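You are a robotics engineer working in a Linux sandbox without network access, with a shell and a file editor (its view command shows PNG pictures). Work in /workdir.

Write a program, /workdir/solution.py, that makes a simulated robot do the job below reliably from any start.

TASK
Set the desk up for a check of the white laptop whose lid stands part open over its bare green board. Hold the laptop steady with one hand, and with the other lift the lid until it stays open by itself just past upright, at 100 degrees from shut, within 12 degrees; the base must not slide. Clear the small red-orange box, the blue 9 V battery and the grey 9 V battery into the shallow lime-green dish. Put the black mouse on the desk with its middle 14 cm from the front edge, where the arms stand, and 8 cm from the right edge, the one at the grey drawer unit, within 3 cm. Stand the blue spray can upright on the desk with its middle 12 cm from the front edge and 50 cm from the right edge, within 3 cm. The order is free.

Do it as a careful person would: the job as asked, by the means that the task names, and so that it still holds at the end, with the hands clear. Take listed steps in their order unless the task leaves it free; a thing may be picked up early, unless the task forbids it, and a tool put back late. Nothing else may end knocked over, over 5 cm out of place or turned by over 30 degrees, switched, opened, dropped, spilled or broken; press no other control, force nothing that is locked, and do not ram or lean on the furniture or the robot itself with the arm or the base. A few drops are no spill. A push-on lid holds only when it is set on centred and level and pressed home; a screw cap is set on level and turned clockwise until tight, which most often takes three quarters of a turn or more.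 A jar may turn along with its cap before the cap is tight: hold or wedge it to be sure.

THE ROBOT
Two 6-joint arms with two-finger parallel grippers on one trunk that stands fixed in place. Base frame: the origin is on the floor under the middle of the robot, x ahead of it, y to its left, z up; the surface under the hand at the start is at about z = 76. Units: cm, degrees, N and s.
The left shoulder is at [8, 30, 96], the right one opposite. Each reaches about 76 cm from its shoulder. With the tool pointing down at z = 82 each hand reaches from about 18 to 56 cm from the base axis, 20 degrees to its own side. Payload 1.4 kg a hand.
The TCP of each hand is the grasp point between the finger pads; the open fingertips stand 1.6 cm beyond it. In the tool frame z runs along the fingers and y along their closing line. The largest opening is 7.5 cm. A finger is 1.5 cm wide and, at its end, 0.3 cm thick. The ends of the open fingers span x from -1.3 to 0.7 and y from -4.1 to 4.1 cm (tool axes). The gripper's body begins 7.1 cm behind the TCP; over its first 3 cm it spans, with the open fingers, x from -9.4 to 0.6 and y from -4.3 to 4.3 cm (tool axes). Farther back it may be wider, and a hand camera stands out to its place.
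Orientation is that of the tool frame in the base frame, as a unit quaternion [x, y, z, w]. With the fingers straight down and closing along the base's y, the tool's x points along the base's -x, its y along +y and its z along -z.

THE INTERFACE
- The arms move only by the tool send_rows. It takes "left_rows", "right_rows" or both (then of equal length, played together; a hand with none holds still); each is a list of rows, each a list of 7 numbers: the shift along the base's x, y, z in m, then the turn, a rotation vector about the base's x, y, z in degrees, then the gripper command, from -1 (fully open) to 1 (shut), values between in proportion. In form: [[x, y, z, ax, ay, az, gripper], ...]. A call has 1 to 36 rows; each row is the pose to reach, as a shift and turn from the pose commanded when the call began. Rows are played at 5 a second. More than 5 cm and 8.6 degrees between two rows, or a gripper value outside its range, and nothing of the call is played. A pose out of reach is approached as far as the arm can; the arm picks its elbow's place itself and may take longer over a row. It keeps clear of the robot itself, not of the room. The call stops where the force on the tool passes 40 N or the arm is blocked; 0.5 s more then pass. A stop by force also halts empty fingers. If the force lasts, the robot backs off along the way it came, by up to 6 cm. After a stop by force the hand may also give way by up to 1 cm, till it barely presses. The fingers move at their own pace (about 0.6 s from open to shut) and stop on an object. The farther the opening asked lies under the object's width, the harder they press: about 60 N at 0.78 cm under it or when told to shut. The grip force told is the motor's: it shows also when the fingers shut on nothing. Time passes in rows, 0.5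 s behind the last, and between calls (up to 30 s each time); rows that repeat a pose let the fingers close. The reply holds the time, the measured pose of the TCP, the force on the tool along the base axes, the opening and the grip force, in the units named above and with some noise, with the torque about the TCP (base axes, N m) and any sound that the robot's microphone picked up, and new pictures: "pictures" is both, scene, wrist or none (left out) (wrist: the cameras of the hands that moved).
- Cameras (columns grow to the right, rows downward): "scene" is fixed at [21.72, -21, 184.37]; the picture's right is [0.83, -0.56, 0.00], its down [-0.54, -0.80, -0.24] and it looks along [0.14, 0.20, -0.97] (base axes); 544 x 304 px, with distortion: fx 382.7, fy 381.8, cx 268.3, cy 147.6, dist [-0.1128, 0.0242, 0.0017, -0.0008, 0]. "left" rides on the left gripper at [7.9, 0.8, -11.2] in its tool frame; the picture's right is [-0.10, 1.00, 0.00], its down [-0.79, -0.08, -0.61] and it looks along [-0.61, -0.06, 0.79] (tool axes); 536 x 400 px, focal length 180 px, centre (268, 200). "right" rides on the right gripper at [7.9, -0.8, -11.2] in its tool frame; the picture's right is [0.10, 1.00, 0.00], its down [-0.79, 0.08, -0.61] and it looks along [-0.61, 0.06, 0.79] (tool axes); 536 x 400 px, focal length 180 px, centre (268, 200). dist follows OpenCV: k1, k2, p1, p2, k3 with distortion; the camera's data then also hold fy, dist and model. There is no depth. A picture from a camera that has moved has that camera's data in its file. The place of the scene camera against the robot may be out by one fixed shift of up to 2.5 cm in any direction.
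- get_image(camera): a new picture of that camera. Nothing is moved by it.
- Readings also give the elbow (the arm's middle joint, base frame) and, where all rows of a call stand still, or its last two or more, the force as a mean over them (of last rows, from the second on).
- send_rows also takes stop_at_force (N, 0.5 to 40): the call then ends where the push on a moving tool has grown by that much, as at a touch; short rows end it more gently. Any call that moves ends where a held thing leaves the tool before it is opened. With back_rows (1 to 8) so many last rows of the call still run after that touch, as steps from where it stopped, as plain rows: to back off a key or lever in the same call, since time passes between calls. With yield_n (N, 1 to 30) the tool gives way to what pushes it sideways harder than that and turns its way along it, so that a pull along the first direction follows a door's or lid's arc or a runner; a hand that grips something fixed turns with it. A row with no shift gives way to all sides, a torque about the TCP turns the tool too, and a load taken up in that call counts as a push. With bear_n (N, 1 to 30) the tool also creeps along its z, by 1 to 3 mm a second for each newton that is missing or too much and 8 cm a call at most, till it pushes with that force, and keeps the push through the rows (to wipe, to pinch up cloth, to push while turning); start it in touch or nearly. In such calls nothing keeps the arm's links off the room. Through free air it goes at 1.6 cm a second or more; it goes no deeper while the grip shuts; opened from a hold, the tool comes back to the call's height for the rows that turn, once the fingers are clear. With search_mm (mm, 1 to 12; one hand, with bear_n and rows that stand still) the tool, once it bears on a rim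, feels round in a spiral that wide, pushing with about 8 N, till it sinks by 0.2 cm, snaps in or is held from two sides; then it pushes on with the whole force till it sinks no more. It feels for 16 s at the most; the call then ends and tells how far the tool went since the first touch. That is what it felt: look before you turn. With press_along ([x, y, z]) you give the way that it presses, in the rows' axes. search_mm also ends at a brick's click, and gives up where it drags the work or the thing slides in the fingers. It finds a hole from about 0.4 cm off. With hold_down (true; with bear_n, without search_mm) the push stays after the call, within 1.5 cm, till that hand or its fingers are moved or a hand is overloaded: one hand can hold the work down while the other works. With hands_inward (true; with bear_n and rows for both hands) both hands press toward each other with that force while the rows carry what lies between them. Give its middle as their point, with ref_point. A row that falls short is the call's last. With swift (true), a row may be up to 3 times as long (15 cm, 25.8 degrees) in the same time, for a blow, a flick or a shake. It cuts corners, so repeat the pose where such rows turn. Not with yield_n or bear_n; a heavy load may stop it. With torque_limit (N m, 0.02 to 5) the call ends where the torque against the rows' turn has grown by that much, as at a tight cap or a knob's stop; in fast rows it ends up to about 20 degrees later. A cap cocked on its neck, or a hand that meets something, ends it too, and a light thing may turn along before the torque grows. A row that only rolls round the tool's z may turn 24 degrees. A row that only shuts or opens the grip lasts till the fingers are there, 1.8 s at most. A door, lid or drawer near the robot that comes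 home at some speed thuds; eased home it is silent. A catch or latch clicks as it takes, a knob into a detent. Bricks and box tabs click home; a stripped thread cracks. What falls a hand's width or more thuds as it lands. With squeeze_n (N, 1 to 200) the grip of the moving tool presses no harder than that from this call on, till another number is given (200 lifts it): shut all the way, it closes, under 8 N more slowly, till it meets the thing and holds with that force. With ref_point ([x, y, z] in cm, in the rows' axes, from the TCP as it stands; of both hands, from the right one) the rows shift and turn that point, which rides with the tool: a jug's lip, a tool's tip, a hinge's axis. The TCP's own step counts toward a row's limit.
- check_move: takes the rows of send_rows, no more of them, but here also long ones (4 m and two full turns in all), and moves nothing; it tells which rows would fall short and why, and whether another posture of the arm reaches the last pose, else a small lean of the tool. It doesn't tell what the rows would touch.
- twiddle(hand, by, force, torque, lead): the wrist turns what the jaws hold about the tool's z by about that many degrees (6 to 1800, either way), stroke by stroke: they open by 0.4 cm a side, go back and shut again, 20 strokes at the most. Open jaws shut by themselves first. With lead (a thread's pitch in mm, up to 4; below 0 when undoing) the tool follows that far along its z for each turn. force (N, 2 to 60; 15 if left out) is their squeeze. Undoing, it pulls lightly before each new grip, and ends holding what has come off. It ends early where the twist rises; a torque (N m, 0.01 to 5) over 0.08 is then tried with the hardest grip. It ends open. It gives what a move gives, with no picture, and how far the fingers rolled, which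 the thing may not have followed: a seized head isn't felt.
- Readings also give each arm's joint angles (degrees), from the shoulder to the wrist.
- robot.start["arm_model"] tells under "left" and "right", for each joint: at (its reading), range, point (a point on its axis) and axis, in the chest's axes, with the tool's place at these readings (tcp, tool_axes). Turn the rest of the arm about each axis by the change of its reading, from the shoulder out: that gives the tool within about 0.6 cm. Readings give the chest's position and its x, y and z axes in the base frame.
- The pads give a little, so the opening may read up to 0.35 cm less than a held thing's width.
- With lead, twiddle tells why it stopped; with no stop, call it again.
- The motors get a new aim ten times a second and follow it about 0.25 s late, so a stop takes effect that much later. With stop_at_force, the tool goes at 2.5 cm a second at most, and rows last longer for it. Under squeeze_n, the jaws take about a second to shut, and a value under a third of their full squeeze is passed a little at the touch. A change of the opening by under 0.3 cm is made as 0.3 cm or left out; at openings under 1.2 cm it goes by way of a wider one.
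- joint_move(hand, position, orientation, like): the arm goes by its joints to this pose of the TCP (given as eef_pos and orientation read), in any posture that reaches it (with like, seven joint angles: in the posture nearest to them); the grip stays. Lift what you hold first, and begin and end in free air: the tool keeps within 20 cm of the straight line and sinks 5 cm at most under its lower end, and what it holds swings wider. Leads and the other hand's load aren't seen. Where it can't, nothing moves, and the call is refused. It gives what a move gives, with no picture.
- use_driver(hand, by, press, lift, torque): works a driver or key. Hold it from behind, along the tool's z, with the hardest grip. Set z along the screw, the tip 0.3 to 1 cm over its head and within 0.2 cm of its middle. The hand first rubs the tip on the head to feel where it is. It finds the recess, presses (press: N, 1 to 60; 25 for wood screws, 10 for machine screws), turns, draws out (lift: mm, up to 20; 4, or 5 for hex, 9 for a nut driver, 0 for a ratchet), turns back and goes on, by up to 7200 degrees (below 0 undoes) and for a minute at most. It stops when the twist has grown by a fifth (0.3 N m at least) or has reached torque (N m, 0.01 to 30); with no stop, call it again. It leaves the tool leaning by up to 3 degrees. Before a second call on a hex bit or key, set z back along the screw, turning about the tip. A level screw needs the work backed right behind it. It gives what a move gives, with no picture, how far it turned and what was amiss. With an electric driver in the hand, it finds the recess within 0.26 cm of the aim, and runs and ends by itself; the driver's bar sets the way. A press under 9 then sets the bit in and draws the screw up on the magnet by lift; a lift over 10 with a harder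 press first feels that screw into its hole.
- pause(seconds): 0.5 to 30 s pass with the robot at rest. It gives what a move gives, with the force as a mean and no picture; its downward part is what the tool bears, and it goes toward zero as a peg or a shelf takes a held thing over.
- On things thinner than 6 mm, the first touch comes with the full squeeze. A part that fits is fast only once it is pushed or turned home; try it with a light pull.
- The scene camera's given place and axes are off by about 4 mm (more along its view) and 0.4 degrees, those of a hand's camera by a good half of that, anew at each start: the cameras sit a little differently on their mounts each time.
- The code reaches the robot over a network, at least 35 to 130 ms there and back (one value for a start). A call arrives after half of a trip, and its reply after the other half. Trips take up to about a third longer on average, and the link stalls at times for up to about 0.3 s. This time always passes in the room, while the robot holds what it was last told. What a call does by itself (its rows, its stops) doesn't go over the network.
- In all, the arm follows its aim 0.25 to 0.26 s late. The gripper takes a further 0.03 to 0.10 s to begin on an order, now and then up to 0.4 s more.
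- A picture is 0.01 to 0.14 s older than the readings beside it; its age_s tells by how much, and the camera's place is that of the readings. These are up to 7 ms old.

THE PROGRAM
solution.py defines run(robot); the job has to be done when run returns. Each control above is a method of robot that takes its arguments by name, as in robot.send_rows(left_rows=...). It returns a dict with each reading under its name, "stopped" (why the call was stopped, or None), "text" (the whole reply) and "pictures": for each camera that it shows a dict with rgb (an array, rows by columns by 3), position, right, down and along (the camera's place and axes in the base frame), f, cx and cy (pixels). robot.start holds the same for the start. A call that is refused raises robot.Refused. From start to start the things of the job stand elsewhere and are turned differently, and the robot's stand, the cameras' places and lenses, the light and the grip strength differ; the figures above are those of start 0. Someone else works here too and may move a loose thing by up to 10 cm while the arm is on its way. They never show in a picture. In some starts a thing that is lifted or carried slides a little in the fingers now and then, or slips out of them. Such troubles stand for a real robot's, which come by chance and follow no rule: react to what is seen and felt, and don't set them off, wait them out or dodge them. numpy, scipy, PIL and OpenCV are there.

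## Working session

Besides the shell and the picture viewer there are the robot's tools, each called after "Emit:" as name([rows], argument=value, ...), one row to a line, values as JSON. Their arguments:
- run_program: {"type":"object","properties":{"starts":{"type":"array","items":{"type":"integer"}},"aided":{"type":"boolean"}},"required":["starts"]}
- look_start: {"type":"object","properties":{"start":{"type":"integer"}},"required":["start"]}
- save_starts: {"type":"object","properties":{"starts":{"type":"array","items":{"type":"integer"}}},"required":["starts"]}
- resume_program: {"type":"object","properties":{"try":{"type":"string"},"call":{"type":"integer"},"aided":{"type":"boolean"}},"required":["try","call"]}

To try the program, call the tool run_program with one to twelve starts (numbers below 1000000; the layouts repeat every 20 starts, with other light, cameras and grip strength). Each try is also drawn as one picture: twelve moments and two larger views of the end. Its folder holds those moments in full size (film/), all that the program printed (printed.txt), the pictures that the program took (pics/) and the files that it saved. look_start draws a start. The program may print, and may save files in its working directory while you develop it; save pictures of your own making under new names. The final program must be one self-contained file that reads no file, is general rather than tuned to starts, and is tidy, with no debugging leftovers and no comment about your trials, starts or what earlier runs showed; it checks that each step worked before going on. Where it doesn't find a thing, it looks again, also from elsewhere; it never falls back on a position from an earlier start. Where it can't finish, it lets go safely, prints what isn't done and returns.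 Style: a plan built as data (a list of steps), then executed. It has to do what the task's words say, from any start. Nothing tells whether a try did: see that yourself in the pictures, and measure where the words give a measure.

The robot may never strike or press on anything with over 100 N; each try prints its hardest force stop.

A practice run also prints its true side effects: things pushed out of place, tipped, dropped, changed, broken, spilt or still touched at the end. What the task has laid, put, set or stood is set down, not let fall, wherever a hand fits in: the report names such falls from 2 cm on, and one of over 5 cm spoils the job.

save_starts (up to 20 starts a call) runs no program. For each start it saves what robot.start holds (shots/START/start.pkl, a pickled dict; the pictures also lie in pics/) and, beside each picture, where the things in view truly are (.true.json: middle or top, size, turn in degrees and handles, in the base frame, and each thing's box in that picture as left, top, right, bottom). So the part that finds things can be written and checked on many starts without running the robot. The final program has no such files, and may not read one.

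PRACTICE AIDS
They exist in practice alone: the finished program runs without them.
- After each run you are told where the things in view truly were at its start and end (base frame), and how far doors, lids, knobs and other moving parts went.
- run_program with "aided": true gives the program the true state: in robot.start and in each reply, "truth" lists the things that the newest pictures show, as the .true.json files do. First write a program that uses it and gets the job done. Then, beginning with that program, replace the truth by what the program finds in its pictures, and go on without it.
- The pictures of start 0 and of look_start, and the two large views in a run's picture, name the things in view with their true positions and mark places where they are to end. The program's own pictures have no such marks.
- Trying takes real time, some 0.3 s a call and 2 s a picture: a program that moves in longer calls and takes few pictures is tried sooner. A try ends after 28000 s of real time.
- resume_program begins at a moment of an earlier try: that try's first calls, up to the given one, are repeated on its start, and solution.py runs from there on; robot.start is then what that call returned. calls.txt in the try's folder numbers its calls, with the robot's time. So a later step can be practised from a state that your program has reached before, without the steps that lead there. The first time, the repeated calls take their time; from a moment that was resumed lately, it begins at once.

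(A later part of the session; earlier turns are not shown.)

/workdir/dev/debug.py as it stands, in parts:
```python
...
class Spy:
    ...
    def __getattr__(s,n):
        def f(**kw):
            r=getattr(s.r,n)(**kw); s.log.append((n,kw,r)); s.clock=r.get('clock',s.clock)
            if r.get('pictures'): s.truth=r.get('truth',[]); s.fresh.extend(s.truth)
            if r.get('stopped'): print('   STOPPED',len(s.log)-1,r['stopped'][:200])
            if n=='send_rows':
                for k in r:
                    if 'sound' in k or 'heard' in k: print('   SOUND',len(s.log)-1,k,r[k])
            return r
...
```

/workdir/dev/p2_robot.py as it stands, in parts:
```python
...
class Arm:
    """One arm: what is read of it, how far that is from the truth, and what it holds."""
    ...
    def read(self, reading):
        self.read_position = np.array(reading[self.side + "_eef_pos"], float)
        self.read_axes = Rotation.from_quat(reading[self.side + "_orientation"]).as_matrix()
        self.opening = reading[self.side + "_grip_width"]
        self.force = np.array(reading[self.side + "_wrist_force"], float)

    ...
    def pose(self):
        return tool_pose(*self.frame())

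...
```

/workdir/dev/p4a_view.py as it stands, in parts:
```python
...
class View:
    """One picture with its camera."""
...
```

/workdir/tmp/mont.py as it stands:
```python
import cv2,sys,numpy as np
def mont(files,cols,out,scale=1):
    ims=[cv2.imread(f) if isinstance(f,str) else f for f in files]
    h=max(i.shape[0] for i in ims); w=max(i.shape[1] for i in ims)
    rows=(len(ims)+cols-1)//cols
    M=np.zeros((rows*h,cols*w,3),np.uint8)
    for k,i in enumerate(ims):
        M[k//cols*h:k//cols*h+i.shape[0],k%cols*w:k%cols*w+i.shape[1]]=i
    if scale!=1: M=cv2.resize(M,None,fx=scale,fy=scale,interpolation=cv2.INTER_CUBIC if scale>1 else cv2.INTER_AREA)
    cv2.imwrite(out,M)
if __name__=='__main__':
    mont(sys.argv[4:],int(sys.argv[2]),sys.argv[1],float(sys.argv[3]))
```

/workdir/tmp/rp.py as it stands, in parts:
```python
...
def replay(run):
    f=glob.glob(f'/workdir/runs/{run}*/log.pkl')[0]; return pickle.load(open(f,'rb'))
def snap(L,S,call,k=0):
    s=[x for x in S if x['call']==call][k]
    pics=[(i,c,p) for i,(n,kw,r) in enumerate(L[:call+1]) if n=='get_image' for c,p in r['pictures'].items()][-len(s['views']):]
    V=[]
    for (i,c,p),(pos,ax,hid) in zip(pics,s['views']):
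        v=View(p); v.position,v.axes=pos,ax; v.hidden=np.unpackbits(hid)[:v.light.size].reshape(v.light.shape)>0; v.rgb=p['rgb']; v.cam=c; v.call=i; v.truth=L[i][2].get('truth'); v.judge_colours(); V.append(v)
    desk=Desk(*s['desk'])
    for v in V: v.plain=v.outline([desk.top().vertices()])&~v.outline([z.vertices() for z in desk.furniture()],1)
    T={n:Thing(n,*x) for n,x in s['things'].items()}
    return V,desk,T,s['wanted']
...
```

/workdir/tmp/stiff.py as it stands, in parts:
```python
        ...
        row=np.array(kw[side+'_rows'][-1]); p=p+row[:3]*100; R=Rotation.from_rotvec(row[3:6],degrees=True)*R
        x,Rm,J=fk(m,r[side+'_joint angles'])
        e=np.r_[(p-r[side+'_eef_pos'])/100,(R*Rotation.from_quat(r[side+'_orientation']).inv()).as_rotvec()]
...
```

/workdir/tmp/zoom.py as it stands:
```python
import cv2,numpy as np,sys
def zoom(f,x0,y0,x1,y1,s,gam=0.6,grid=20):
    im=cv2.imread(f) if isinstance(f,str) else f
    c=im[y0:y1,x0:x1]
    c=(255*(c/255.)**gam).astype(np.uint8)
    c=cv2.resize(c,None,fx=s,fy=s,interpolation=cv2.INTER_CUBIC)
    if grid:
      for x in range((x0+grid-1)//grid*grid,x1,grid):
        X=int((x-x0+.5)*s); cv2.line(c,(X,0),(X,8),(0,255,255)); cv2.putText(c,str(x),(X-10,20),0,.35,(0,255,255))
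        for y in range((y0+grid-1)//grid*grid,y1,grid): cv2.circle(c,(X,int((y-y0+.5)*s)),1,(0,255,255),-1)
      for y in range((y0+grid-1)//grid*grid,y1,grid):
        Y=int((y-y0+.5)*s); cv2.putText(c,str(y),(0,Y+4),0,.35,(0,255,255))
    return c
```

Emit:
run_program(starts=[0,1,2,3], aided=true)

```text
start 0: the program ran to its end; ended at 303 s after 165 calls; force stops 0; side effects: none; picture: runs/009_start0/film.png
truly, at the start (base frame, cm): opened laptop middle [56.7, -14.3, 76.9], turned -100.0 degrees; laptop lid middle [61.1, -15.1, 85.7], turned to 55.0 degrees (shut 0.0, open 130.0); wireless mouse middle [23.6, -21.0, 77.5], turned -104.0 degrees; bare desk edge top [32.5, 36.0, 76.0], turned -90.0 degrees; small orange box middle [37.7, 11.1, 77.2], turned 172.0 degrees; green parts dish middle [27.3, -4.0, 76.9], turned 72.0 degrees; 9 V battery middle [46.3, 8.8, 78.4], turned -92.0 degrees; 9 V battery middle [42.0, -15.9, 78.4], turned -77.0 degrees; contact cleaner can middle [47.5, 21.3, 81.3], turned 63.0 degrees; spray button middle [47.4, 20.1, 87.7], slid to -0.0 (shut 0.0, open 0.2); touchpad bracket middle [59.8, 40.2, 76.2], turned -94.0 degrees; old toothbrush middle [61.0, 20.7, 77.3], turned 37.0 degrees; keyboard ribbon middle [66.8, 26.5, 77.2], its own corners [[61.8, 27.8, 76.5], [61.8, 25.4, 76.9], [71.8, 25.1, 77.0], [72.0, 27.5, 77.0]], 100% lying open; laptop fan middle [54.9, -4.8, 77.2], turned to 0.0 degrees (shut 0.0, open 360.0); woven work mat middle [72.3, 25.0, 76.1], turned -92.0 degrees; laptop top case middle [73.3, 27.9, 76.8], turned -93.0 degrees
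truly, at the end (base frame, cm): opened laptop middle [56.8, -14.2, 76.9], turned -100.0 degrees; laptop lid middle [68.1, -16.2, 86.9], turned to 102.0 degrees (shut 0.0, open 130.0); wireless mouse middle [34.1, -26.4, 77.5], turned -104.0 degrees; bare desk edge top [32.5, 36.0, 76.0], turned -90.0 degrees; small orange box middle [28.6, -0.4, 77.6], turned 169.0 degrees; green parts dish middle [27.3, -4.0, 76.9], turned 72.0 degrees; 9 V battery middle [26.6, -7.4, 78.8], turned -117.0 degrees; 9 V battery middle [27.4, -3.6, 78.8], turned -105.0 degrees; contact cleaner can middle [32.0, 15.7, 81.3], turned 67.0 degrees; spray button middle [32.0, 14.5, 87.7], slid to -0.0 (shut 0.0, open 0.2); touchpad bracket middle [59.8, 40.2, 76.2], turned -94.0 degrees; old toothbrush middle [61.0, 20.7, 77.3], turned 37.0 degrees; keyboard ribbon middle [66.8, 26.5, 77.2], its own corners [[61.8, 27.8, 76.5], [61.8, 25.4, 76.9], [71.8, 25.1, 77.0], [72.0, 27.5, 77.0]], 100% lying open
truly, parts that move: laptop lid turns from 0 (shut) to 130 (open) degrees: 55 at the start, 54.8 to 102 on the way, 102 at the end; spray button slides from 0 (shut) to 2 (open) mm: -0 at the start, -0 to -0 on the way, -0 at the end; laptop fan turns from 0 (shut) to 360 (open) degrees: 0 at the start, 0 to 0 on the way, 0 at the end; tape roll turns from 0 (shut) to 360 (open) degrees: -0 at the start, -0 to -0 on the way, -0 at the end
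Trouble: the blue battery is no longer where it was
END [165 t=302.5] real 305s

start 1: the program ran to its end; ended at 245 s after 143 calls; force stops 0; side effects: none; picture: runs/009_start1/film.png
truly, at the start (base frame, cm): opened laptop middle [61.7, -9.3, 76.9], turned -100.0 degrees; laptop lid middle [66.1, -10.1, 85.7], turned to 55.0 degrees (shut 0.0, open 130.0); wireless mouse middle [29.7, -18.9, 77.5], turned -171.0 degrees; bare desk edge top [37.5, 41.0, 76.0], turned -90.0 degrees; small orange box middle [36.6, 13.8, 77.2], turned -135.0 degrees; green parts dish middle [34.8, 0.8, 76.9], turned -104.0 degrees; 9 V battery middle [59.3, 17.0, 78.4], turned 99.0 degrees; 9 V battery middle [47.0, -4.3, 78.4], turned -114.0 degrees; contact cleaner can middle [52.8, 27.8, 81.3], turned -30.0 degrees; spray button middle [51.6, 28.0, 87.7], slid to -0.0 (shut 0.0, open 0.2); old toothbrush middle [66.0, 25.7, 77.3], turned 37.0 degrees; touchpad bracket middle [64.8, 45.2, 76.2], turned -94.0 degrees; keyboard ribbon middle [71.8, 31.5, 77.2], its own corners [[66.8, 32.8, 76.5], [66.8, 30.4, 76.9], [76.8, 30.1, 77.0], [77.0, 32.5, 77.0]], 100% lying open; laptop fan middle [59.9, 0.2, 77.2], turned to 0.0 degrees (shut 0.0, open 360.0); woven work mat middle [77.3, 30.0, 76.1], turned -92.0 degrees; laptop top case middle [78.3, 32.9, 76.8], turned -93.0 degrees
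truly, at the end (base frame, cm): opened laptop middle [63.0, -8.8, 76.9], turned -95.0 degrees; laptop lid middle [73.8, -9.8, 87.1], turned to 98.2 degrees (shut 0.0, open 130.0); wireless mouse middle [39.2, -20.9, 77.5], turned -171.0 degrees; bare desk edge top [37.5, 41.0, 76.0], turned -90.0 degrees; small orange box middle [35.5, 4.0, 77.6], turned 174.0 degrees; green parts dish middle [34.8, 0.8, 76.9], turned -103.0 degrees; 9 V battery middle [59.4, 17.1, 78.4], turned 96.0 degrees; 9 V battery middle [34.5, -2.2, 78.8], turned -117.0 degrees; contact cleaner can middle [37.2, 20.9, 81.3], turned -36.0 degrees; spray button middle [36.0, 21.3, 87.7], slid to -0.0 (shut 0.0, open 0.2); touchpad bracket middle [64.8, 45.2, 76.2], turned -94.0 degrees; old toothbrush middle [66.0, 25.7, 77.3], turned 37.0 degrees
truly, parts that move: laptop lid turns from 0 (shut) to 130 (open) degrees: 55 at the start, 54.8 to 98.2 on the way, 98.2 at the end; spray button slides from 0 (shut) to 2 (open) mm: -0 at the start, -0 to -0 on the way, -0 at the end; laptop fan turns from 0 (shut) to 360 (open) degrees: 0 at the start, 0 to 0.6 on the way, 0.6 at the end; tape roll turns from 0 (shut) to 360 (open) degrees: -0 at the start, -0 to -0 on the way, -0 at the end
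Trouble: there is no room to take the blue battery and set it down
Trouble: there is no room to take the blue battery and set it down
Trouble: there is no room to take the blue battery and set it down
Trouble: there is no room to take the blue battery and set it down
Trouble: there is no room to take the blue battery and set it down
Trouble: there is no room to take the blue battery and set it down
NOT done: put the blue battery into the dish
END [143 t=239.6] real 255s

start 2: the program ran to its end; ended at 468 s after 277 calls; force stops 0; side effects: cleaner tipped; green lid tipped; fuse box on the floor; block blue on the floor; block grey on the floor; green lid on the floor; picture: runs/009_start2/film.png
truly, at the start (base frame, cm): opened laptop middle [61.7, -9.3, 76.9], turned -100.0 degrees; laptop lid middle [66.1, -10.1, 85.7], turned to 55.0 degrees (shut 0.0, open 130.0); wireless mouse middle [30.6, -15.6, 77.5], turned -48.0 degrees; bare desk edge top [37.5, 41.0, 76.0], turned -90.0 degrees; small orange box middle [40.0, 29.1, 77.2], turned -51.0 degrees; green parts dish middle [35.2, 4.3, 76.9], turned -79.0 degrees; 9 V battery middle [43.8, 22.9, 78.4], turned 178.0 degrees; 9 V battery middle [37.7, -14.3, 78.4], turned 98.0 degrees; contact cleaner can middle [53.1, 22.9, 81.3], turned -105.0 degrees; spray button middle [53.0, 24.1, 87.7], slid to -0.0 (shut 0.0, open 0.2); old toothbrush middle [66.0, 25.7, 77.3], turned 37.0 degrees; touchpad bracket middle [64.8, 45.2, 76.2], turned -94.0 degrees; keyboard ribbon middle [71.8, 31.5, 77.2], its own corners [[66.8, 32.8, 76.5], [66.8, 30.4, 76.9], [76.8, 30.1, 77.0], [77.0, 32.5, 77.0]], 100% lying open; laptop fan middle [59.9, 0.2, 77.2], turned to 0.0 degrees (shut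 0.0, open 360.0); woven work mat middle [77.3, 30.0, 76.1], turned -92.0 degrees; laptop top case middle [78.3, 32.9, 76.8], turned -93.0 degrees
truly, at the end (base frame, cm): opened laptop middle [61.6, -9.2, 76.9], turned -100.0 degrees; laptop lid middle [72.8, -11.3, 87.0], turned to 100.9 degrees (shut 0.0, open 130.0); wireless mouse middle [39.3, -21.2, 77.5], turned -48.0 degrees; bare desk edge top [37.5, 41.0, 76.0], turned -90.0 degrees; small orange box middle [8.5, 25.6, 1.2], turned 54.0 degrees; green parts dish middle [28.3, 26.6, 0.9], turned 125.0 degrees; contact cleaner can middle [39.5, 43.3, 78.3], turned -175.0 degrees; old toothbrush middle [66.0, 25.7, 77.3], turned 37.0 degrees; touchpad bracket middle [64.8, 45.2, 76.2], turned -94.0 degrees
truly, parts that move: laptop lid turns from 0 (shut) to 130 (open) degrees: 55 at the start, 54.8 to 100.9 on the way, 100.9 at the end; spray button slides from 0 (shut) to 2 (open) mm: -0 at the start, -0 to -0 on the way, -0 at the end; laptop fan turns from 0 (shut) to 360 (open) degrees: 0 at the start, 0 to 0 on the way, -0 at the end; tape roll turns from 0 (shut) to 360 (open) degrees: -0 at the start, -0 to -0 on the way, -0 at the end
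solution.py:1345: UserWarning: Gimbal lock detected. Setting third angle to zero since it is not possible to uniquely determine all angles.
  release = best_release(room, held, grip.width, set_down_axes(thing), *step.spots(self.eyes))
Trouble: the spray can has slipped out of the fingers
Trouble: there is no room to take the spray can and set it down
Trouble: there is no room to take the spray can and set it down
Trouble: there is no room to take the spray can and set it down
Trouble: there is no room to take the spray can and set it down
Trouble: there is no room to take the spray can and set it down
NOT done: put the red-orange box into the dish
NOT done: put the blue battery into the dish
NOT done: stand the spray can 12 cm from the front and 50 cm from the right
END [277 t=468.1] real 525s

start 3: the program ran to its end; ended at 303 s after 178 calls; force stops 0; side effects: none; picture: runs/009_start3/film.png
truly, at the start (base frame, cm): opened laptop middle [51.7, -14.3, 76.9], turned -100.0 degrees; laptop lid middle [56.1, -15.1, 85.7], turned to 55.0 degrees (shut 0.0, open 130.0); wireless mouse middle [19.0, -11.7, 77.5], turned -73.0 degrees; bare desk edge top [27.5, 36.0, 76.0], turned -90.0 degrees; small orange box middle [35.2, 14.2, 77.2], turned -50.0 degrees; green parts dish middle [22.5, 3.3, 76.9], turned -168.0 degrees; 9 V battery middle [33.8, 4.5, 78.4], turned 165.0 degrees; 9 V battery middle [29.6, -6.6, 78.4], turned 13.0 degrees; contact cleaner can middle [41.9, 22.0, 81.3], turned 122.0 degrees; spray button middle [42.9, 21.2, 87.7], slid to -0.0 (shut 0.0, open 0.2); old toothbrush middle [56.0, 20.7, 77.3], turned 37.0 degrees; touchpad bracket middle [54.8, 40.2, 76.2], turned -94.0 degrees; keyboard ribbon middle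 [61.8, 26.5, 77.2], its own corners [[56.8, 27.8, 76.5], [56.8, 25.4, 76.9], [66.8, 25.1, 77.0], [67.0, 27.5, 77.0]], 100% lying open; woven work mat middle [67.3, 25.0, 76.1], turned -92.0 degrees; laptop top case middle [68.3, 27.9, 76.8], turned -93.0 degrees; laptop fan middle [49.9, -4.8, 77.2], turned to 0.0 degrees (shut 0.0, open 360.0)
truly, at the end (base frame, cm): opened laptop middle [51.7, -14.2, 76.9], turned -100.0 degrees; laptop lid middle [63.4, -16.4, 86.8], turned to 104.5 degrees (shut 0.0, open 130.0); wireless mouse middle [19.0, -11.7, 77.5], turned -73.0 degrees; bare desk edge top [27.5, 36.0, 76.0], turned -90.0 degrees; small orange box middle [19.0, 2.5, 77.6], turned 14.0 degrees; green parts dish middle [22.5, 3.3, 76.9], turned -168.0 degrees; 9 V battery middle [26.0, 4.2, 78.8], turned -179.0 degrees; 9 V battery middle [24.8, 1.7, 78.8], turned -93.0 degrees; contact cleaner can middle [27.9, 15.5, 81.3], turned 117.0 degrees; spray button middle [28.8, 14.6, 87.7], slid to -0.0 (shut 0.0, open 0.2); touchpad bracket middle [54.8, 40.2, 76.2], turned -94.0 degrees; old toothbrush middle [56.0, 20.7, 77.3], turned 37.0 degrees; keyboard ribbon middle [61.8, 26.5, 77.2], its own corners [[56.8, 27.8, 76.5], [56.8, 25.4, 76.9], [66.8, 25.1, 77.0], [67.0, 27.5, 77.0]], 100% lying open; laptop fan middle [49.9, -4.7, 77.2], turned to -0.0 degrees (shut 0.0, open 360.0); woven work mat middle [67.3, 25.0, 76.1], turned -92.0 degrees; laptop top case middle [68.3, 27.9, 76.8], turned -93.0 degrees
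truly, parts that move: laptop lid turns from 0 (shut) to 130 (open) degrees: 55 at the start, 54.8 to 104.5 on the way, 104.5 at the end; spray button slides from 0 (shut) to 2 (open) mm: -0 at the start, -0 to -0 on the way, -0 at the end; laptop fan turns from 0 (shut) to 360 (open) degrees: 0 at the start, 0 to 0 on the way, -0 at the end; tape roll turns from 0 (shut) to 360 (open) degrees: -0 at the start, -0 to -0 on the way, -0 at the end
Trouble: the right hand stays 2.1 cm short of its aim
Trouble: the right hand stays 3.8 cm short of its aim
Trouble: the right hand stays 1.8 cm short of its aim
Trouble: the right hand stays 1.6 cm short of its aim
Trouble: the right hand stays 3.5 cm short of its aim
Trouble: the right hand stays 3.7 cm short of its aim
NOT done: stand the mouse 14 cm from the front and 8 cm from the right
END [178 t=303.1] real 299s
```

```bash
cd /workdir; ls runs/ | tail -5; ls runs/009_start0
```

```text
008_start0
009_start0
009_start1
009_start2
009_start3
calls.txt
debug.txt
film
film.png
log.pkl
pics
printed.txt
solution.py
```

```bash
cd /workdir; awk '/Step: stand the spray/{f=1} f' runs/009_start2/debug.txt | head -32 | cut -c1-260; echo; grep -n "MISSING\|STOPPED\|SOUND" runs/009_start2/debug.txt | head -5 | cut -c1-300
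```

```text
Step: stand the spray can 12 cm from the front and 50 cm from the right
[134 t=217.2]   grip left [ 52.8  23.6  83.7 300.   20.    0. ] open 7.5 merit 3.5 0.5s
[136 t=220.3] look 1  | spra 53.3,23.4 93 (e 0.2,0.5 18) MISSING {'blue battery', 'red-orange box'} 0.4s
[137 t=220.3] look 2  MISSING {'blue battery', 'red-orange box'} 0.7s
[137 t=220.3]   grip left [ 53.1  23.8  83.7 300.   20.    0. ] open 7.5 merit 4.4 0.4s
[141 t=228.1]   lower left [ 53.1  23.8  83.7 300.   20.    0. ] from [-0.13 -0.04] miss [-0.    0.03 -0.06  0.05  0.16  0.03] calls 2 F [-2.5  0.9  0.3]
[142 t=231.2]   jaws left 0 -> 4.49
   STOPPED 145 stopped in row 6 (left hand): the held thing left the tool; the commanded pose is now the measured one
Trouble: the spray can has slipped out of the fingers
[150 t=240.5] look 3  | lapt 61.7,-9.1 -10 lid 55 (e -0.0,0.2 0) | mous 39.4,-20.8 -48 (e 0.1,0.4 0) | spra 38.0,24.8 120 (e 5.8,-7.4 17) MISSING {'blue battery', 'red-orange box'} 1.2s
[155 t=247.5] look 3  | spra 36.0,48.9 84 !MOVED (e 3.1,26.6 -51) MISSING {'blue battery', 'red-orange box'} 1.4s
[160 t=256.2] look 3  MISSING {'blue battery', 'red-orange box'} 0.9s
Step: stand the spray can 12 cm from the front and 50 cm from the right
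[162 t=262.8]   grip left [ 35.8  49.2  83.7 300.   10.    0. ] open 7.5 merit 3.6 0.5s
   SOUND 163 heard thud
[164 t=265.3] look 1  | spra 39.9,44.8 1 LY (e 0.4,1.5 -4)  0.1s
Trouble: there is no room to take the spray can and set it down
[168 t=268.3] look 3  | lapt 61.7,-9.1 -10 lid 55 (e 0.0,0.2 0) | mous 39.4,-20.9 -51 (e 0.1,0.3 -3) | spra 40.2,44.4 -179 LY (e 0.7,1.1 176) MISSING {'blue battery', 'red-orange box'} 1.1s
[173 t=275.2]   align [ 0.26  0.98  0.12 -0.19 -0.89 -0.42]
[173 t=275.2] look 3  MISSING {'blue battery', 'red-orange box'} 1.1s
[178 t=283.5] look 3  MISSING {'blue battery', 'red-orange box'} 0.9s
Step: hold the laptop and lift its lid to 100 degrees
[181 t=295.5]   jaws left 0 -> 0.0
[182 t=301.1]   jaws right 0 -> 0.0
[184 t=308.5]   align [ 0.41  0.88 -0.29  0.8   0.34 -0.1 ]
[184 t=308.5] look 1   0.1s
[186 t=310.6] look 1   0.0s
[188 t=313.6]   lower left [ 54.2  -2.6  78.5  58.4  -0.  -28. ] from [-0.1  -0.12] miss [ 0.12  0.04  0.09  0.12  0.2  -0.27] calls 1 F [-0.9  0.   1.6]
[189 t=316.0]   lean [ 54.2  -2.4  78.1  58.5  -0.1 -27.6] [ 1.1 -1.  12.2]
[195 t=332.6]   lean [ 54.3  -2.4  78.2  58.5  -0.3 -27.9] [-2.1  1.2  8.3]
[196 t=333.6]   lean [ 54.4  -2.5  78.3  58.5  -0.4 -28.2] [ 1.7 -0.1  6.3]
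[197 t=334.6]   lean [ 54.4  -2.6  78.4  58.4  -0.3 -28.2] [-0.4  0.9  5.5]

49:[ 73 t=120.3] look 1  | dish 24.6,21.9 1 (e -1.3,-1.8 77) MISSING {'blue battery', 'red-orange box'} 0.4s
50:[ 74 t=120.3] look 2  MISSING {'blue battery', 'red-orange box'} 0.7s
52:   SOUND 77 heard thud, thud
55:   SOUND 83 heard thud, thud
58:[ 89 t=144.0] look 3  | lapt 61.7,-9.1 -10 lid 54 (e 0.0,0.2 0) | dish 20.1,15.1 -90 (e -8.2,-11.5 -35) | spra 53.1,23.2 96 (e -0.0,0.3 21) | mous 30.8,-15.3 -53 (e 0.2,0.3 -4) MISSING {'blue battery', 'red-orange box'} 1.4s
```

View /workdir/runs/009_start2/film.png

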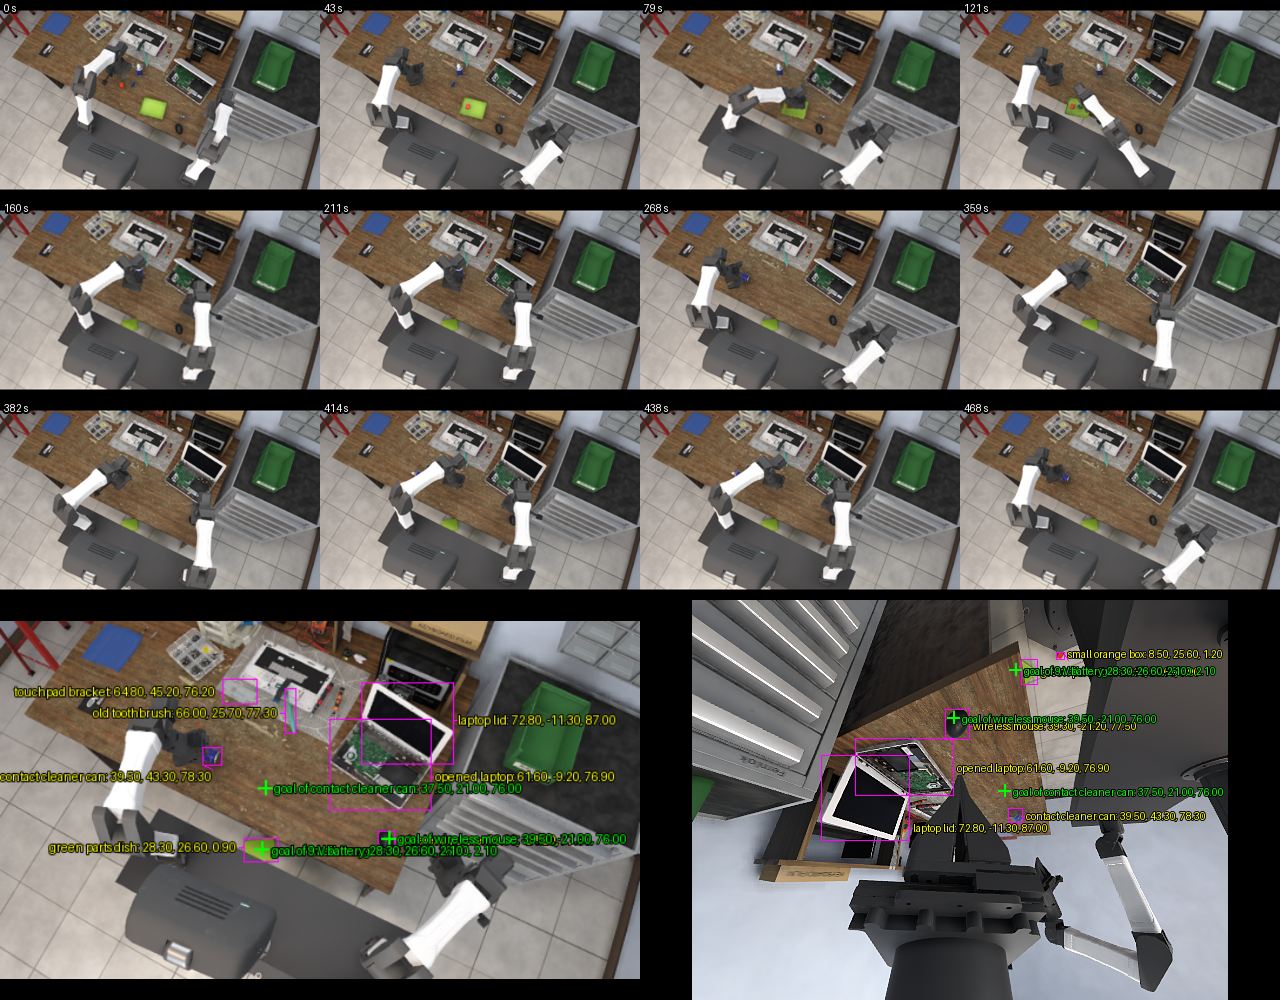

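```bash
cd /workdir; sed -n 30,56p runs/009_start2/debug.txt | cut -c1-260; cd tmp; cat > calls.py <<'E'
from rp import *
run,a,b=sys.argv[1],int(sys.argv[2]),int(sys.argv[3]); L,S=replay(run); st=L[0][2]; ims=[]
for i in range(a,b+1):
    n,kw,r=L[i]
    if n=='send_rows':
        s='left' if 'left_rows' in kw else 'right'; arm=Arm(s,st); arm.read(r); R=np.array(kw[s+'_rows'])
        print(i,s[0],f't={r["clock"]}',len(R),'d',(R[-1,:3]*100).round(1),'pose',arm.pose().round(1),'F',arm.force,'w',arm.opening,'J',r[s+'_joint angles'] if len(sys.argv)>4 else '',(r['stopped'] or '')[:60])
    else:
        for c,p in r['pictures'].items(): im=p['rgb'][...,::-1].copy(); cv2.putText(im,f'{i} {c}',(5,20),0,.6,(0,255,255),2); ims.append(im)
if ims: mont(ims,min(3,len(ims)),'a.png')
E
python3 calls.py 009_start2 64 77
```

```text
[ 42 t= 71.8] look 1  | dish 35.7,3.4 -80 (e 0.3,-0.7 -1)  0.1s
[ 46 t= 75.3] look 1  | dish 35.6,4.2 -80 (e 0.2,0.1 -1)  0.1s
[ 48 t= 78.8]   lower left [ 35.6   4.   79.  -72.6  20.1  -0.3] from [ 0.2  -0.08] miss [ 0.87 -0.93  2.06 -0.79  3.02  1.59] calls 1 F [-1.9  2.1 12.3]
[ 49 t= 80.5]   jaws left 5.1 -> 5.07
[ 55 t= 87.7] look 3  | lapt 61.7,-9.3 -10 lid 55 (e -0.0,-0.0 0) | dish 36.1,3.8 -80 (e 0.2,0.3 -1) | spra 53.0,23.3 93 (e -0.1,0.4 18) | mous 30.8,-15.3 -51 (e 0.2,0.3 -3) | grey 37.9,-14.1 -85 (e 0.2,0.2 -3) | red- 35.5,7.6 84 (e 0.3,0.4 -11) | blue 36.8,2.
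Step: put the grey battery into the dish
[ 55 t= 87.7]   grip right [ 37.5 -14.2  78.7   5.   10.    0. ] open 6.0 merit 4.7 1.0s
[ 57 t= 93.2]   align [ 0.53  1.13  0.02 -0.51 -0.8  -0.41]
[ 57 t= 93.2] look 1  | grey 37.8,-14.1 -71 (e 0.1,0.2 11)  0.1s
[ 57 t= 93.2]   grip right [ 37.5 -14.2  78.7  18.8  10.    0. ] open 6.0 merit 4.9 0.4s
[ 59 t= 95.8] look 1  | grey 37.8,-14.2 -86 (e 0.1,0.1 -4)  0.1s
[ 59 t= 95.8]   grip right [ 37.5 -14.2  78.7   3.8  10.    0. ] open 6.0 merit 4.9 0.4s
[ 61 t= 97.8] look 1  | grey 37.5,-14.2 -82 (e -0.2,0.1 -0)  0.1s
[ 61 t= 97.8]   grip right [ 37.1 -14.2  78.7   7.5  10.    0. ] open 6.0 merit 5.7 0.4s
[ 65 t=103.6]   lower right [ 37.1 -14.2  78.7   7.5  10.    0. ] from [-0.01  0.05] miss [ 0.03  0.13  0.   -0.07  0.27  0.26] calls 2 F [0.  0.  1.3]
[ 66 t=106.8]   jaws right 0 -> 2.57
[ 69 t=112.9] look 1  | dish 36.0,7.6 -86 (e 0.5,0.5 -3)  0.1s
[ 69 t=112.9]   route right [37. -1. 83. 97. 10.  1.] [41. -1. 83. 96.  7.  1.] [ 43.   2.  83. 102.   8.   1.] [39. 11. 83. 99. 15.  1.] [36. 11. 83. 98. 10.  0.] 0.6s
[ 71 t=117.1] look 1  | dish 27.8,18.3 -42 (e -2.1,-0.2 20)  0.2s
[ 73 t=120.3] look 1  | dish 24.6,21.9 1 (e -1.3,-1.8 77) MISSING {'blue battery', 'red-orange box'} 0.4s
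[ 74 t=120.3] look 2  MISSING {'blue battery', 'red-orange box'} 0.7s
[ 76 t=123.8] look 1  | dish 22.7,23.1 35 (e -2.1,-4.8 -58)  0.1s
   SOUND 77 heard thud, thud
[ 78 t=127.7] look 1   0.1s
[ 82 t=133.3]   lower right [19.4 19.4 78.9  7.5 10.3  0.3] from [-0.01  0.07] miss [-0.02 -0.24 -0.46  0.33 -0.02 -0.78] calls 2 F [-2.1 -6.7 -0.2]
   SOUND 83 heard thud, thud
[ 83 t=135.0]   jaws right 4.8 -> 4.76
64 r t=102.6 8 d [ 0.  -0.2 -5.2] pose [ 37.  -15.1  79.   10.1   7.7   0.9] F [-0.1 -0.2  1.5] w 6.01 J  
65 r t=103.6 2 d [-0.1  0.4 -0.2] pose [ 36.9 -14.9  78.7  10.    7.5   1.2] F [0.  0.  1.3] w 6.01 J  
66 r t=106.8 6 d [0. 0. 0.] pose [ 36.9 -14.9  78.7  10.    7.5   1.2] F [-0.4 -0.4  1.7] w 2.57 J  
67 r t=108.5 5 d [0.2 0.1 4.2] pose [ 36.6 -15.   81.8  10.2   6.5   0.9] F [-3.1 -3.6 -2.2] w 2.57 J  
68 r t=112.9 18 d [-0.  13.2  0.2] pose [36.9 -2.  82.9 99.3 11.   3.8] F [-2.7 -4.1 -1.3] w 2.54 J  
70 r t=117.1 13 d [-1.1 12.3  0.3] pose [ 35.8  10.5  82.2 100.7  10.4   3.4] F [ 3.6  5.6 -1. ] w 2.54 J  
72 r t=120.3 10 d [-8.   3.6  0.7] pose [27.8 13.8 82.7 55.   7.9  1.3] F [ 4.5  8.7 -1.6] w 2.54 J  
75 r t=123.8 7 d [-5.3  3.9 -0.3] pose [22.6 18.  83.7 85.1 10.1  2.5] F [0.1 0.3 0.2] w 2.54 J  
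77 r t=127.7 15 d [-2.9  0.1  0.2] pose [19.6 18.1 83.2 10.5  7.3 -1. ] F [-0.6 -2.4 -0.9] w 2.54 J  
```

View /workdir/tmp/a.png

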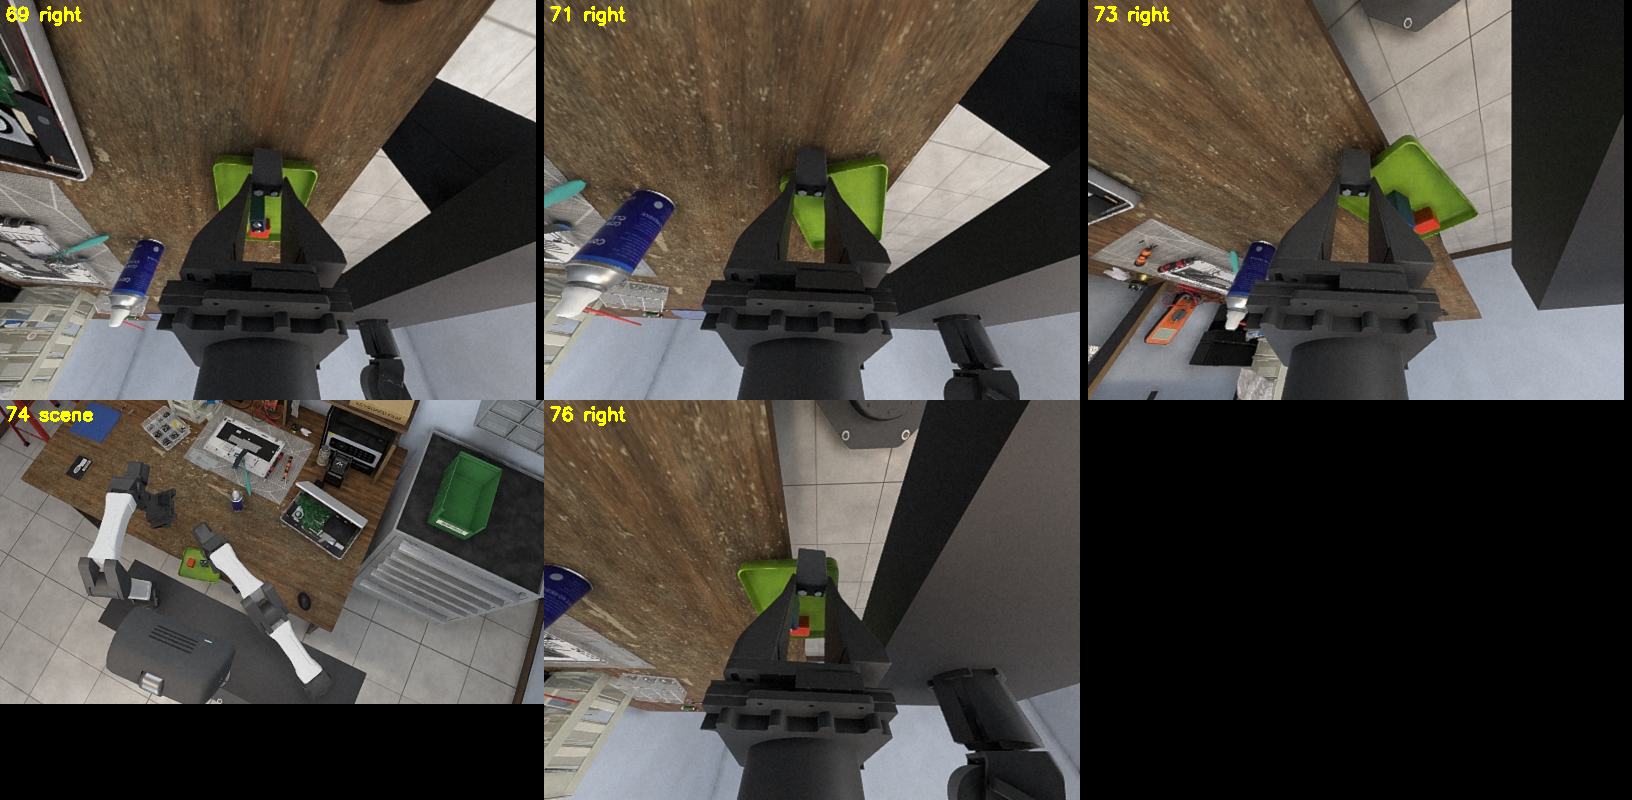

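```bash
cd /workdir; sed -n 1,31p runs/009_start2/debug.txt | grep -v "look 3" | cut -c1-200; cd tmp; cat > held.py <<'E'
from rp import *
ims=[]
for run in sys.argv[1:]:
    L,S=replay(run); w={'left':7.5,'right':7.5}; cmd={'left':0,'right':0}
    for i,(n,kw,r) in enumerate(L):
        if n=='send_rows':
            for s in w:
                w[s]=r[s+'_grip_width']
                if s+'_rows' in kw: cmd[s]=kw[s+'_rows'][-1][-1]
        if n=='get_image' and kw['camera']!='scene':
            s=kw['camera']
            if cmd[s]==1 and w[s]>1:
                im=cv2.resize(r['pictures'][s]['rgb'][100:260,200:340,::-1],None,fx=1.6,fy=1.6,interpolation=cv2.INTER_CUBIC); im=np.uint8(255*(im/255.)**.7)
                cv2.putText(im,f'{run[-2:]} {i} {s[0]} {w[s]}',(2,14),0,.5,(0,255,255),1); ims.append(im)
                t=[x for x in r.get('truth',[]) if 'centre' in x and x['centre'][2]>77.3 and x['name'] in('9 V battery','small orange box','wireless mouse','contact cleaner can')]
                p=r['pictures'][s]; v=View(p); a=Arm(s,L[0][2]); a.read([e for e in L[:i] if e[0]=='send_rows'][-1][2])
                t=sorted(t,key=lambda x:np.linalg.norm(x['centre']-a.read_position))[:1]
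                print(run,i,s,w[s],[(x['name'][:8],(x['centre']-a.read_position).round(1)) for x in t])
mont(ims,7,'a.png')
E
python3 held.py 009_start2 009_start0 009_start3
```

```text
[  5 t=  9.6]   align [ 0.62  1.42  0.23 -1.57  0.02  1.4 ]
[  5 t=  9.6]   align [-0.46  1.46 -0.1  -1.09 -0.42 -2.27]
desk Desk(corner=array([ 25.  , -28.72,  76.  ]), yaw=np.float64(-0.5)) shift [-0.08 -1.44 -0.  ] [(array([ 0.5 , -0.21,  0.23]), array([-0.3 , -1.32,  1.77])), (array([-0.55, -0.16, -0.15]), array([-
Step: put the red-orange box into the dish
[  5 t=  9.6]   grip left [ 40.1  29.8  78.  -56.2  10.    0. ] open 6.4 merit 4.8 1.2s
[  7 t= 14.4] look 1  | red- 40.4,29.6 -50 (e 0.4,0.4 1)  0.1s
[  7 t= 14.4]   grip left [ 40.1  29.8  78.  -50.   10.    0. ] open 6.4 merit 5.5 0.4s
[  9 t= 17.1] look 1  | red- 40.4,29.4 -51 (e 0.4,0.3 -0)  0.1s
[  9 t= 17.1]   grip left [ 40.1  29.7  78.  -51.2  10.    0. ] open 6.4 merit 5.7 0.4s
[ 12 t= 21.4]   lower left [ 40.1  29.7  78.  -51.2  10.    0. ] from [-0.03  0.11] miss [ 0.02 -0.07  0.22  0.22  0.17  0.14] calls 1 F [-0.4  0.4  1.7]
[ 13 t= 24.6]   jaws left 0 -> 2.92
[ 16 t= 29.4] look 1  | dish 35.4,4.5 -80 (e 0.2,0.2 -1)  0.1s
[ 19 t= 33.8]   lower left [ 34.7   8.6  78.2 -81.1   9.8   0.5] from [ 0.11 -0.08] miss [ 0.07 -0.16  0.35  0.23  0.33  0.05] calls 2 F [-5.1  3.2  5.3]
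[ 20 t= 35.6]   jaws left 5.1 -> 5.15
Step: put the blue battery into the dish
[ 26 t= 42.5]   grip left [43.6 23.3 78.7  3.8 20.   0. ] open 5.2 merit 4.6 0.6s
[ 28 t= 47.9] look 1  | blue 44.0,23.3 5 (e 0.2,0.4 7)  0.1s
[ 28 t= 47.9]   grip left [43.6 23.3 78.7  5.  20.   0. ] open 5.2 merit 5.3 0.4s
[ 30 t= 50.4] look 1  | blue 44.0,23.2 -7 (e 0.2,0.3 -6)  0.1s
[ 30 t= 50.4]   grip left [43.6 23.3 78.7 -7.5 20.   0. ] open 5.2 merit 5.1 0.8s
[ 32 t= 52.6] look 1  | blue 44.0,23.3 2 (e 0.2,0.4 4)  0.1s
[ 32 t= 52.6]   grip left [43.6 23.2 78.7  2.5 20.   0. ] open 5.2 merit 5.2 0.4s
[ 34 t= 57.2]   lower left [43.6 23.2 78.7  2.5 20.   0. ] from [-0.01  0.17] miss [-0.04 -0.12  0.24 -0.09  0.46 -0.33] calls 1 F [0.1 0.1 2. ]
[ 35 t= 60.5]   jaws left 0 -> 1.68
[ 36 t= 62.1]   route left [43. 23. 82.  2. 19. -0.] [ 41.  13.  82. -20.  22.  -0.] [ 38.   5.  83. -25.  21.  -0.] [ 36.   1.  83. -73.  20.  -0.] 0.1s
[ 38 t= 67.2] look 1  | dish 35.4,4.5 -80 (e 0.2,0.2 -1)  0.0s
[ 40 t= 70.5]   lower left [ 35.9   1.4  79.  -72.6  20.1  -0.3] from [-0.08  0.17] miss [ 0.61 -0.63  2.17 -0.33  1.68  0.94] calls 1 F [-3.1  3.3 11.1]
[ 42 t= 71.8] look 1  | dish 35.7,3.4 -80 (e 0.3,-0.7 -1)  0.1s
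[ 46 t= 75.3] look 1  | dish 35.6,4.2 -80 (e 0.2,0.1 -1)  0.1s
009_start2 16 left 2.92 [('small or', array([-0. , -0.6, -1.3]))]
009_start2 38 left 1.68 [('9 V batt', array([ 0.1, -0.7, -2.7]))]
009_start2 42 left 1.68 [('9 V batt', array([ 0.1, -0.7, -2.7]))]
009_start2 46 left 1.68 [('9 V batt', array([-0.1, -0.9, -2.7]))]
009_start2 69 right 2.54 [('9 V batt', array([-0.3,  1. , -3.2]))]
009_start2 71 right 2.54 [('9 V batt', array([-0.4,  1.1, -3.5]))]
009_start2 73 right 2.54 [('9 V batt', array([ 0.2,  1.2, -3.7]))]
009_start2 76 right 2.54 [('9 V batt', array([-0.2,  1.4, -3.7]))]
009_start2 78 right 2.54 [('9 V batt', array([ 0.7,  0.9, -3.8]))]
009_start2 112 right 4.45 [('wireless', array([ 0.5,  0.7, -0. ]))]
009_start0 17 left 2.34 [('small or', array([-0. ,  0.4, -1.3]))]
009_start0 52 left 1.68 [('9 V batt', array([-0.1,  0.4, -1.8]))]
009_start0 71 right 1.68 [('9 V batt', array([ 0.1,  0.7, -0.3]))]
009_start0 98 right 4.46 [('wireless', array([ 0.2,  0.1, -0.4]))]
009_start0 117 left 4.52 [('contact ', array([ 0.1,  0.1, -2.3]))]
009_start3 16 left 2.93 [('small or', array([ 0.6,  1.5, -1.1]))]
009_start3 35 left 1.68 [('9 V batt', array([ 0.7,  1.3, -0.7]))]
009_start3 60 left 1.68 [('9 V batt', array([ 0.2,  1.4, -0.7]))]
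009_start3 101 left 4.54 [('contact ', array([ 0. ,  0.1, -2.8]))]
```

View /workdir/tmp/a.png

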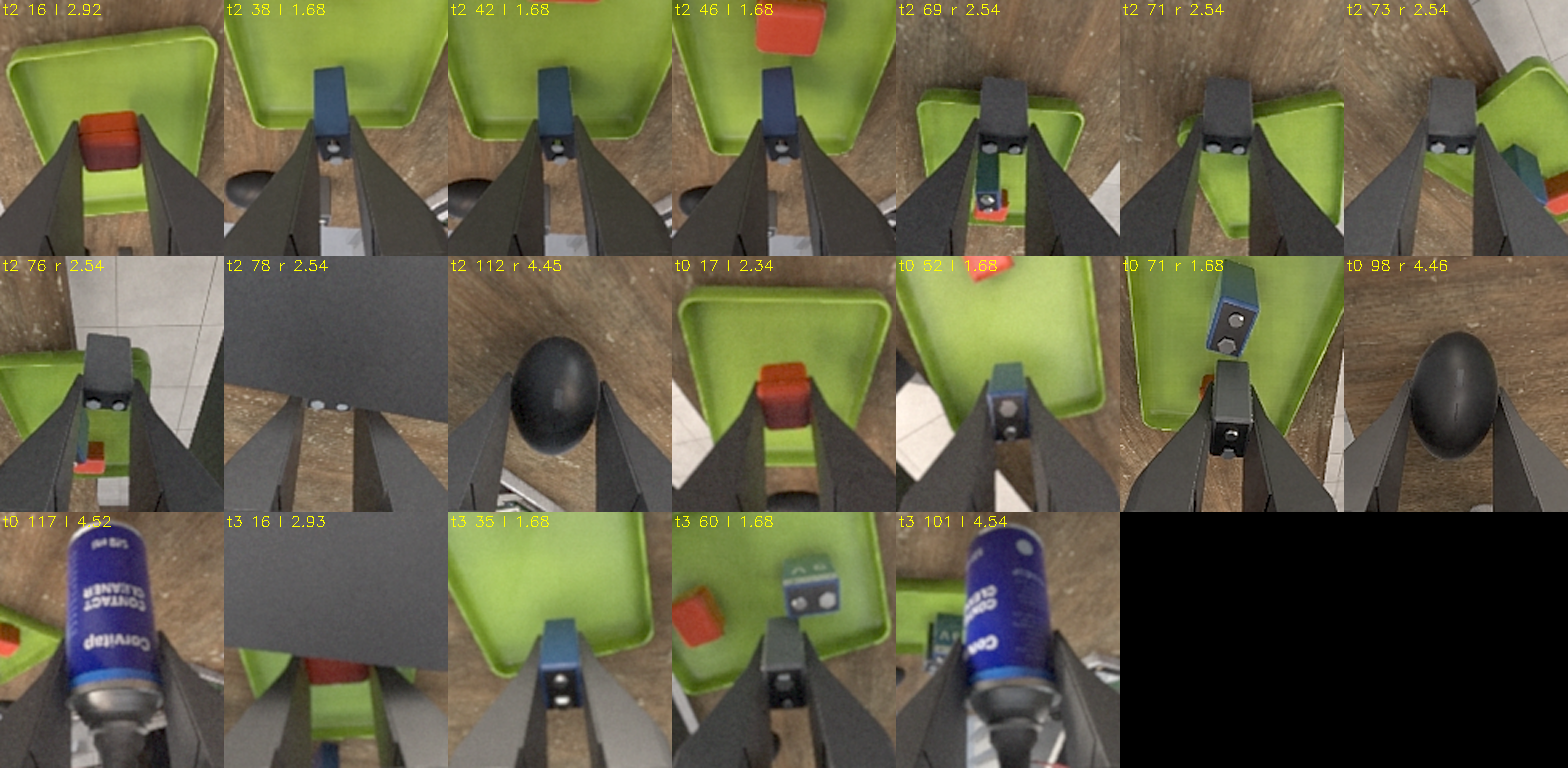

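```bash
cd /workdir/tmp; python3 calls.py 009_start2 142 168 | head -30; python3 - <<'E'
from rp import *
L,S=replay('009_start2')
for i in range(142,170):
    n,kw,r=L[i]
    print(i,n[:3],kw.get('camera','')[:1],[(x['centre'],x['yaw']) for x in r.get('truth',[]) if 'can' in x['name']],end=' | ')
ims=[]
for i in (148,149,153,154,158,164):
    p=list(L[i][2]['pictures'].values())[0]; im=p['rgb'][...,::-1].copy(); cv2.putText(im,f'{i}',(5,20),0,.6,(0,255,255),2); ims.append(im)
mont(ims,3,'a.png')
E
```

```text
142 l t=231.2 6 d [0. 0. 0.] pose [ 52.7  23.8  83.5 -62.1  19.    1.2] F [0.  0.2 1. ] w 4.49 J  
143 l t=232.8 5 d [ 0.1 -0.   4.3] pose [ 52.3  23.8  86.1 -61.6  18.1  -0. ] F [ 1.8 -1.2 -3.4] w 4.49 J  
144 l t=233.8 2 d [0.6 0.  1. ] pose [ 52.9  23.8  87.2 -62.   19.3   1.6] F [ 4.4 -1.1 -1.5] w 4.49 J  
145 l t=236.8 10 d [-16.4  -2.2  -0.5] pose [ 45.   22.7  88.2 -64.6  20.4   4.9] F [-0.9  0.2 -0.9] w 0.35 J  stopped in row 6 (left hand): the held thing left the tool; 
146 l t=238.4 5 d [-0.2  0.   3.4] pose [ 44.1  22.8  90.6 -63.9  19.    3.1] F [ 0.8  0.  -2.9] w 0.31 J  
147 l t=240.5 8 d [-13.8  11.9   9.3] pose [ 30.8  34.6 100.2 -59.5  28.7   0.6] F [ 1.  -1.2 -2.3] w 0.31 J  
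151 l t=244.9 10 d [  2.  -12.2  -0.4] pose [ 32.5  22.3  99.9 -27.7  14.5   2.5] F [-2.4  1.9 -3.4] w 0.31 J  
152 r t=247.5 10 d [ 2.5 13.6 -0.3] pose [ 33.5 -21.7  99.9  27.2  13.2   1.3] F [-2.5 -1.5 -2.5] w 7.45 J  
156 l t=252.8 13 d [ 4.9 -3.7 -2. ] pose [ 37.6  19.   98.3 -87.3   9.8   0.5] F [-3.3  1.7 -3.1] w 0.31 J  
157 r t=256.2 14 d [ 4.6  2.4 -2.2] pose [ 38.  -19.4  97.8  87.6  10.7   3. ] F [-3.7 -1.5 -2.6] w 7.45 J  
161 l t=260.2 10 d [-6.9 15.8  2.3] pose [ 30.8  34.7 100.4 -60.4  29.    1.3] F [2.1 0.7 0.2] w 0.31 J  
162 r t=262.8 10 d [ -7.4 -16.    2.1] pose [ 30.8 -35.5  99.6  59.9  31.4   1.3] F [ 3.7 -0.3  1.5] w 7.45 J  
163 l t=265.3 7 d [ 5.3 14.8 -8.6] pose [ 35.9  48.8  92.4 -62.6   9.5   0.8] F [-2.4 -2.2 -0.7] w 7.45 J  
165 l t=268.3 7 d [ -5.9 -14.4   8.1] pose [ 30.4  35.1 100.5 -60.2  28.5   1.6] F [3.4 2.4 2.4] w 7.45 J  
142 sen  [([53.1, 22.9, 81.3], -104.0)] | 143 sen  [([52.7, 22.9, 83.8], -104.0)] | 144 sen  [([53.3, 22.9, 84.9], -104.0)] | 145 sen  [([46.2, 21.6, 81.5], -81.0)] | 146 sen  [([45.0, 21.8, 83.8], -81.0)] | 147 sen  [([32.2, 32.2, 93.9], -77.0)] | 148 get s [([32.2, 32.2, 93.9], -77.0)] | 149 get l [([32.2, 32.2, 93.9], -77.0)] | 150 get r [([32.2, 32.2, 93.9], -77.0)] | 151 sen  [([32.8, 22.3, 92.8], -45.0)] | 152 sen  [([32.9, 22.3, 92.8], -45.0)] | 153 get s [([32.9, 22.3, 92.8], -45.0)] | 154 get l [([32.9, 22.3, 92.8], -45.0)] | 155 get r [([32.9, 22.3, 92.8], -45.0)] | 156 sen  [([37.3, 19.1, 91.2], -106.0)] | 157 sen  [([37.4, 19.1, 91.2], -106.0)] | 158 get s [([37.4, 19.1, 91.2], -106.0)] | 159 get l [([37.4, 19.1, 91.2], -106.0)] | 160 get r [([37.4, 19.1, 91.2], -106.0)] | 161 sen  [([32.0, 32.6, 93.8], -78.0)] | 162 sen  [([32.0, 32.6, 93.8], -78.0)] | 163 sen  [([39.5, 43.3, 78.3], -175.0)] | 164 get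 l [([39.5, 43.3, 78.3], -175.0)] | 165 sen  [([39.5, 43.3, 78.3], -175.0)] | 166 get s [([39.5, 43.3, 78.3], -175.0)] | 167 get l [([39.5, 43.3, 78.3], -175.0)] | 168 get r [([39.5, 43.3, 78.3], -175.0)] | 169 sen  [([39.5, 43.3, 78.3], -175.0)] | 
```

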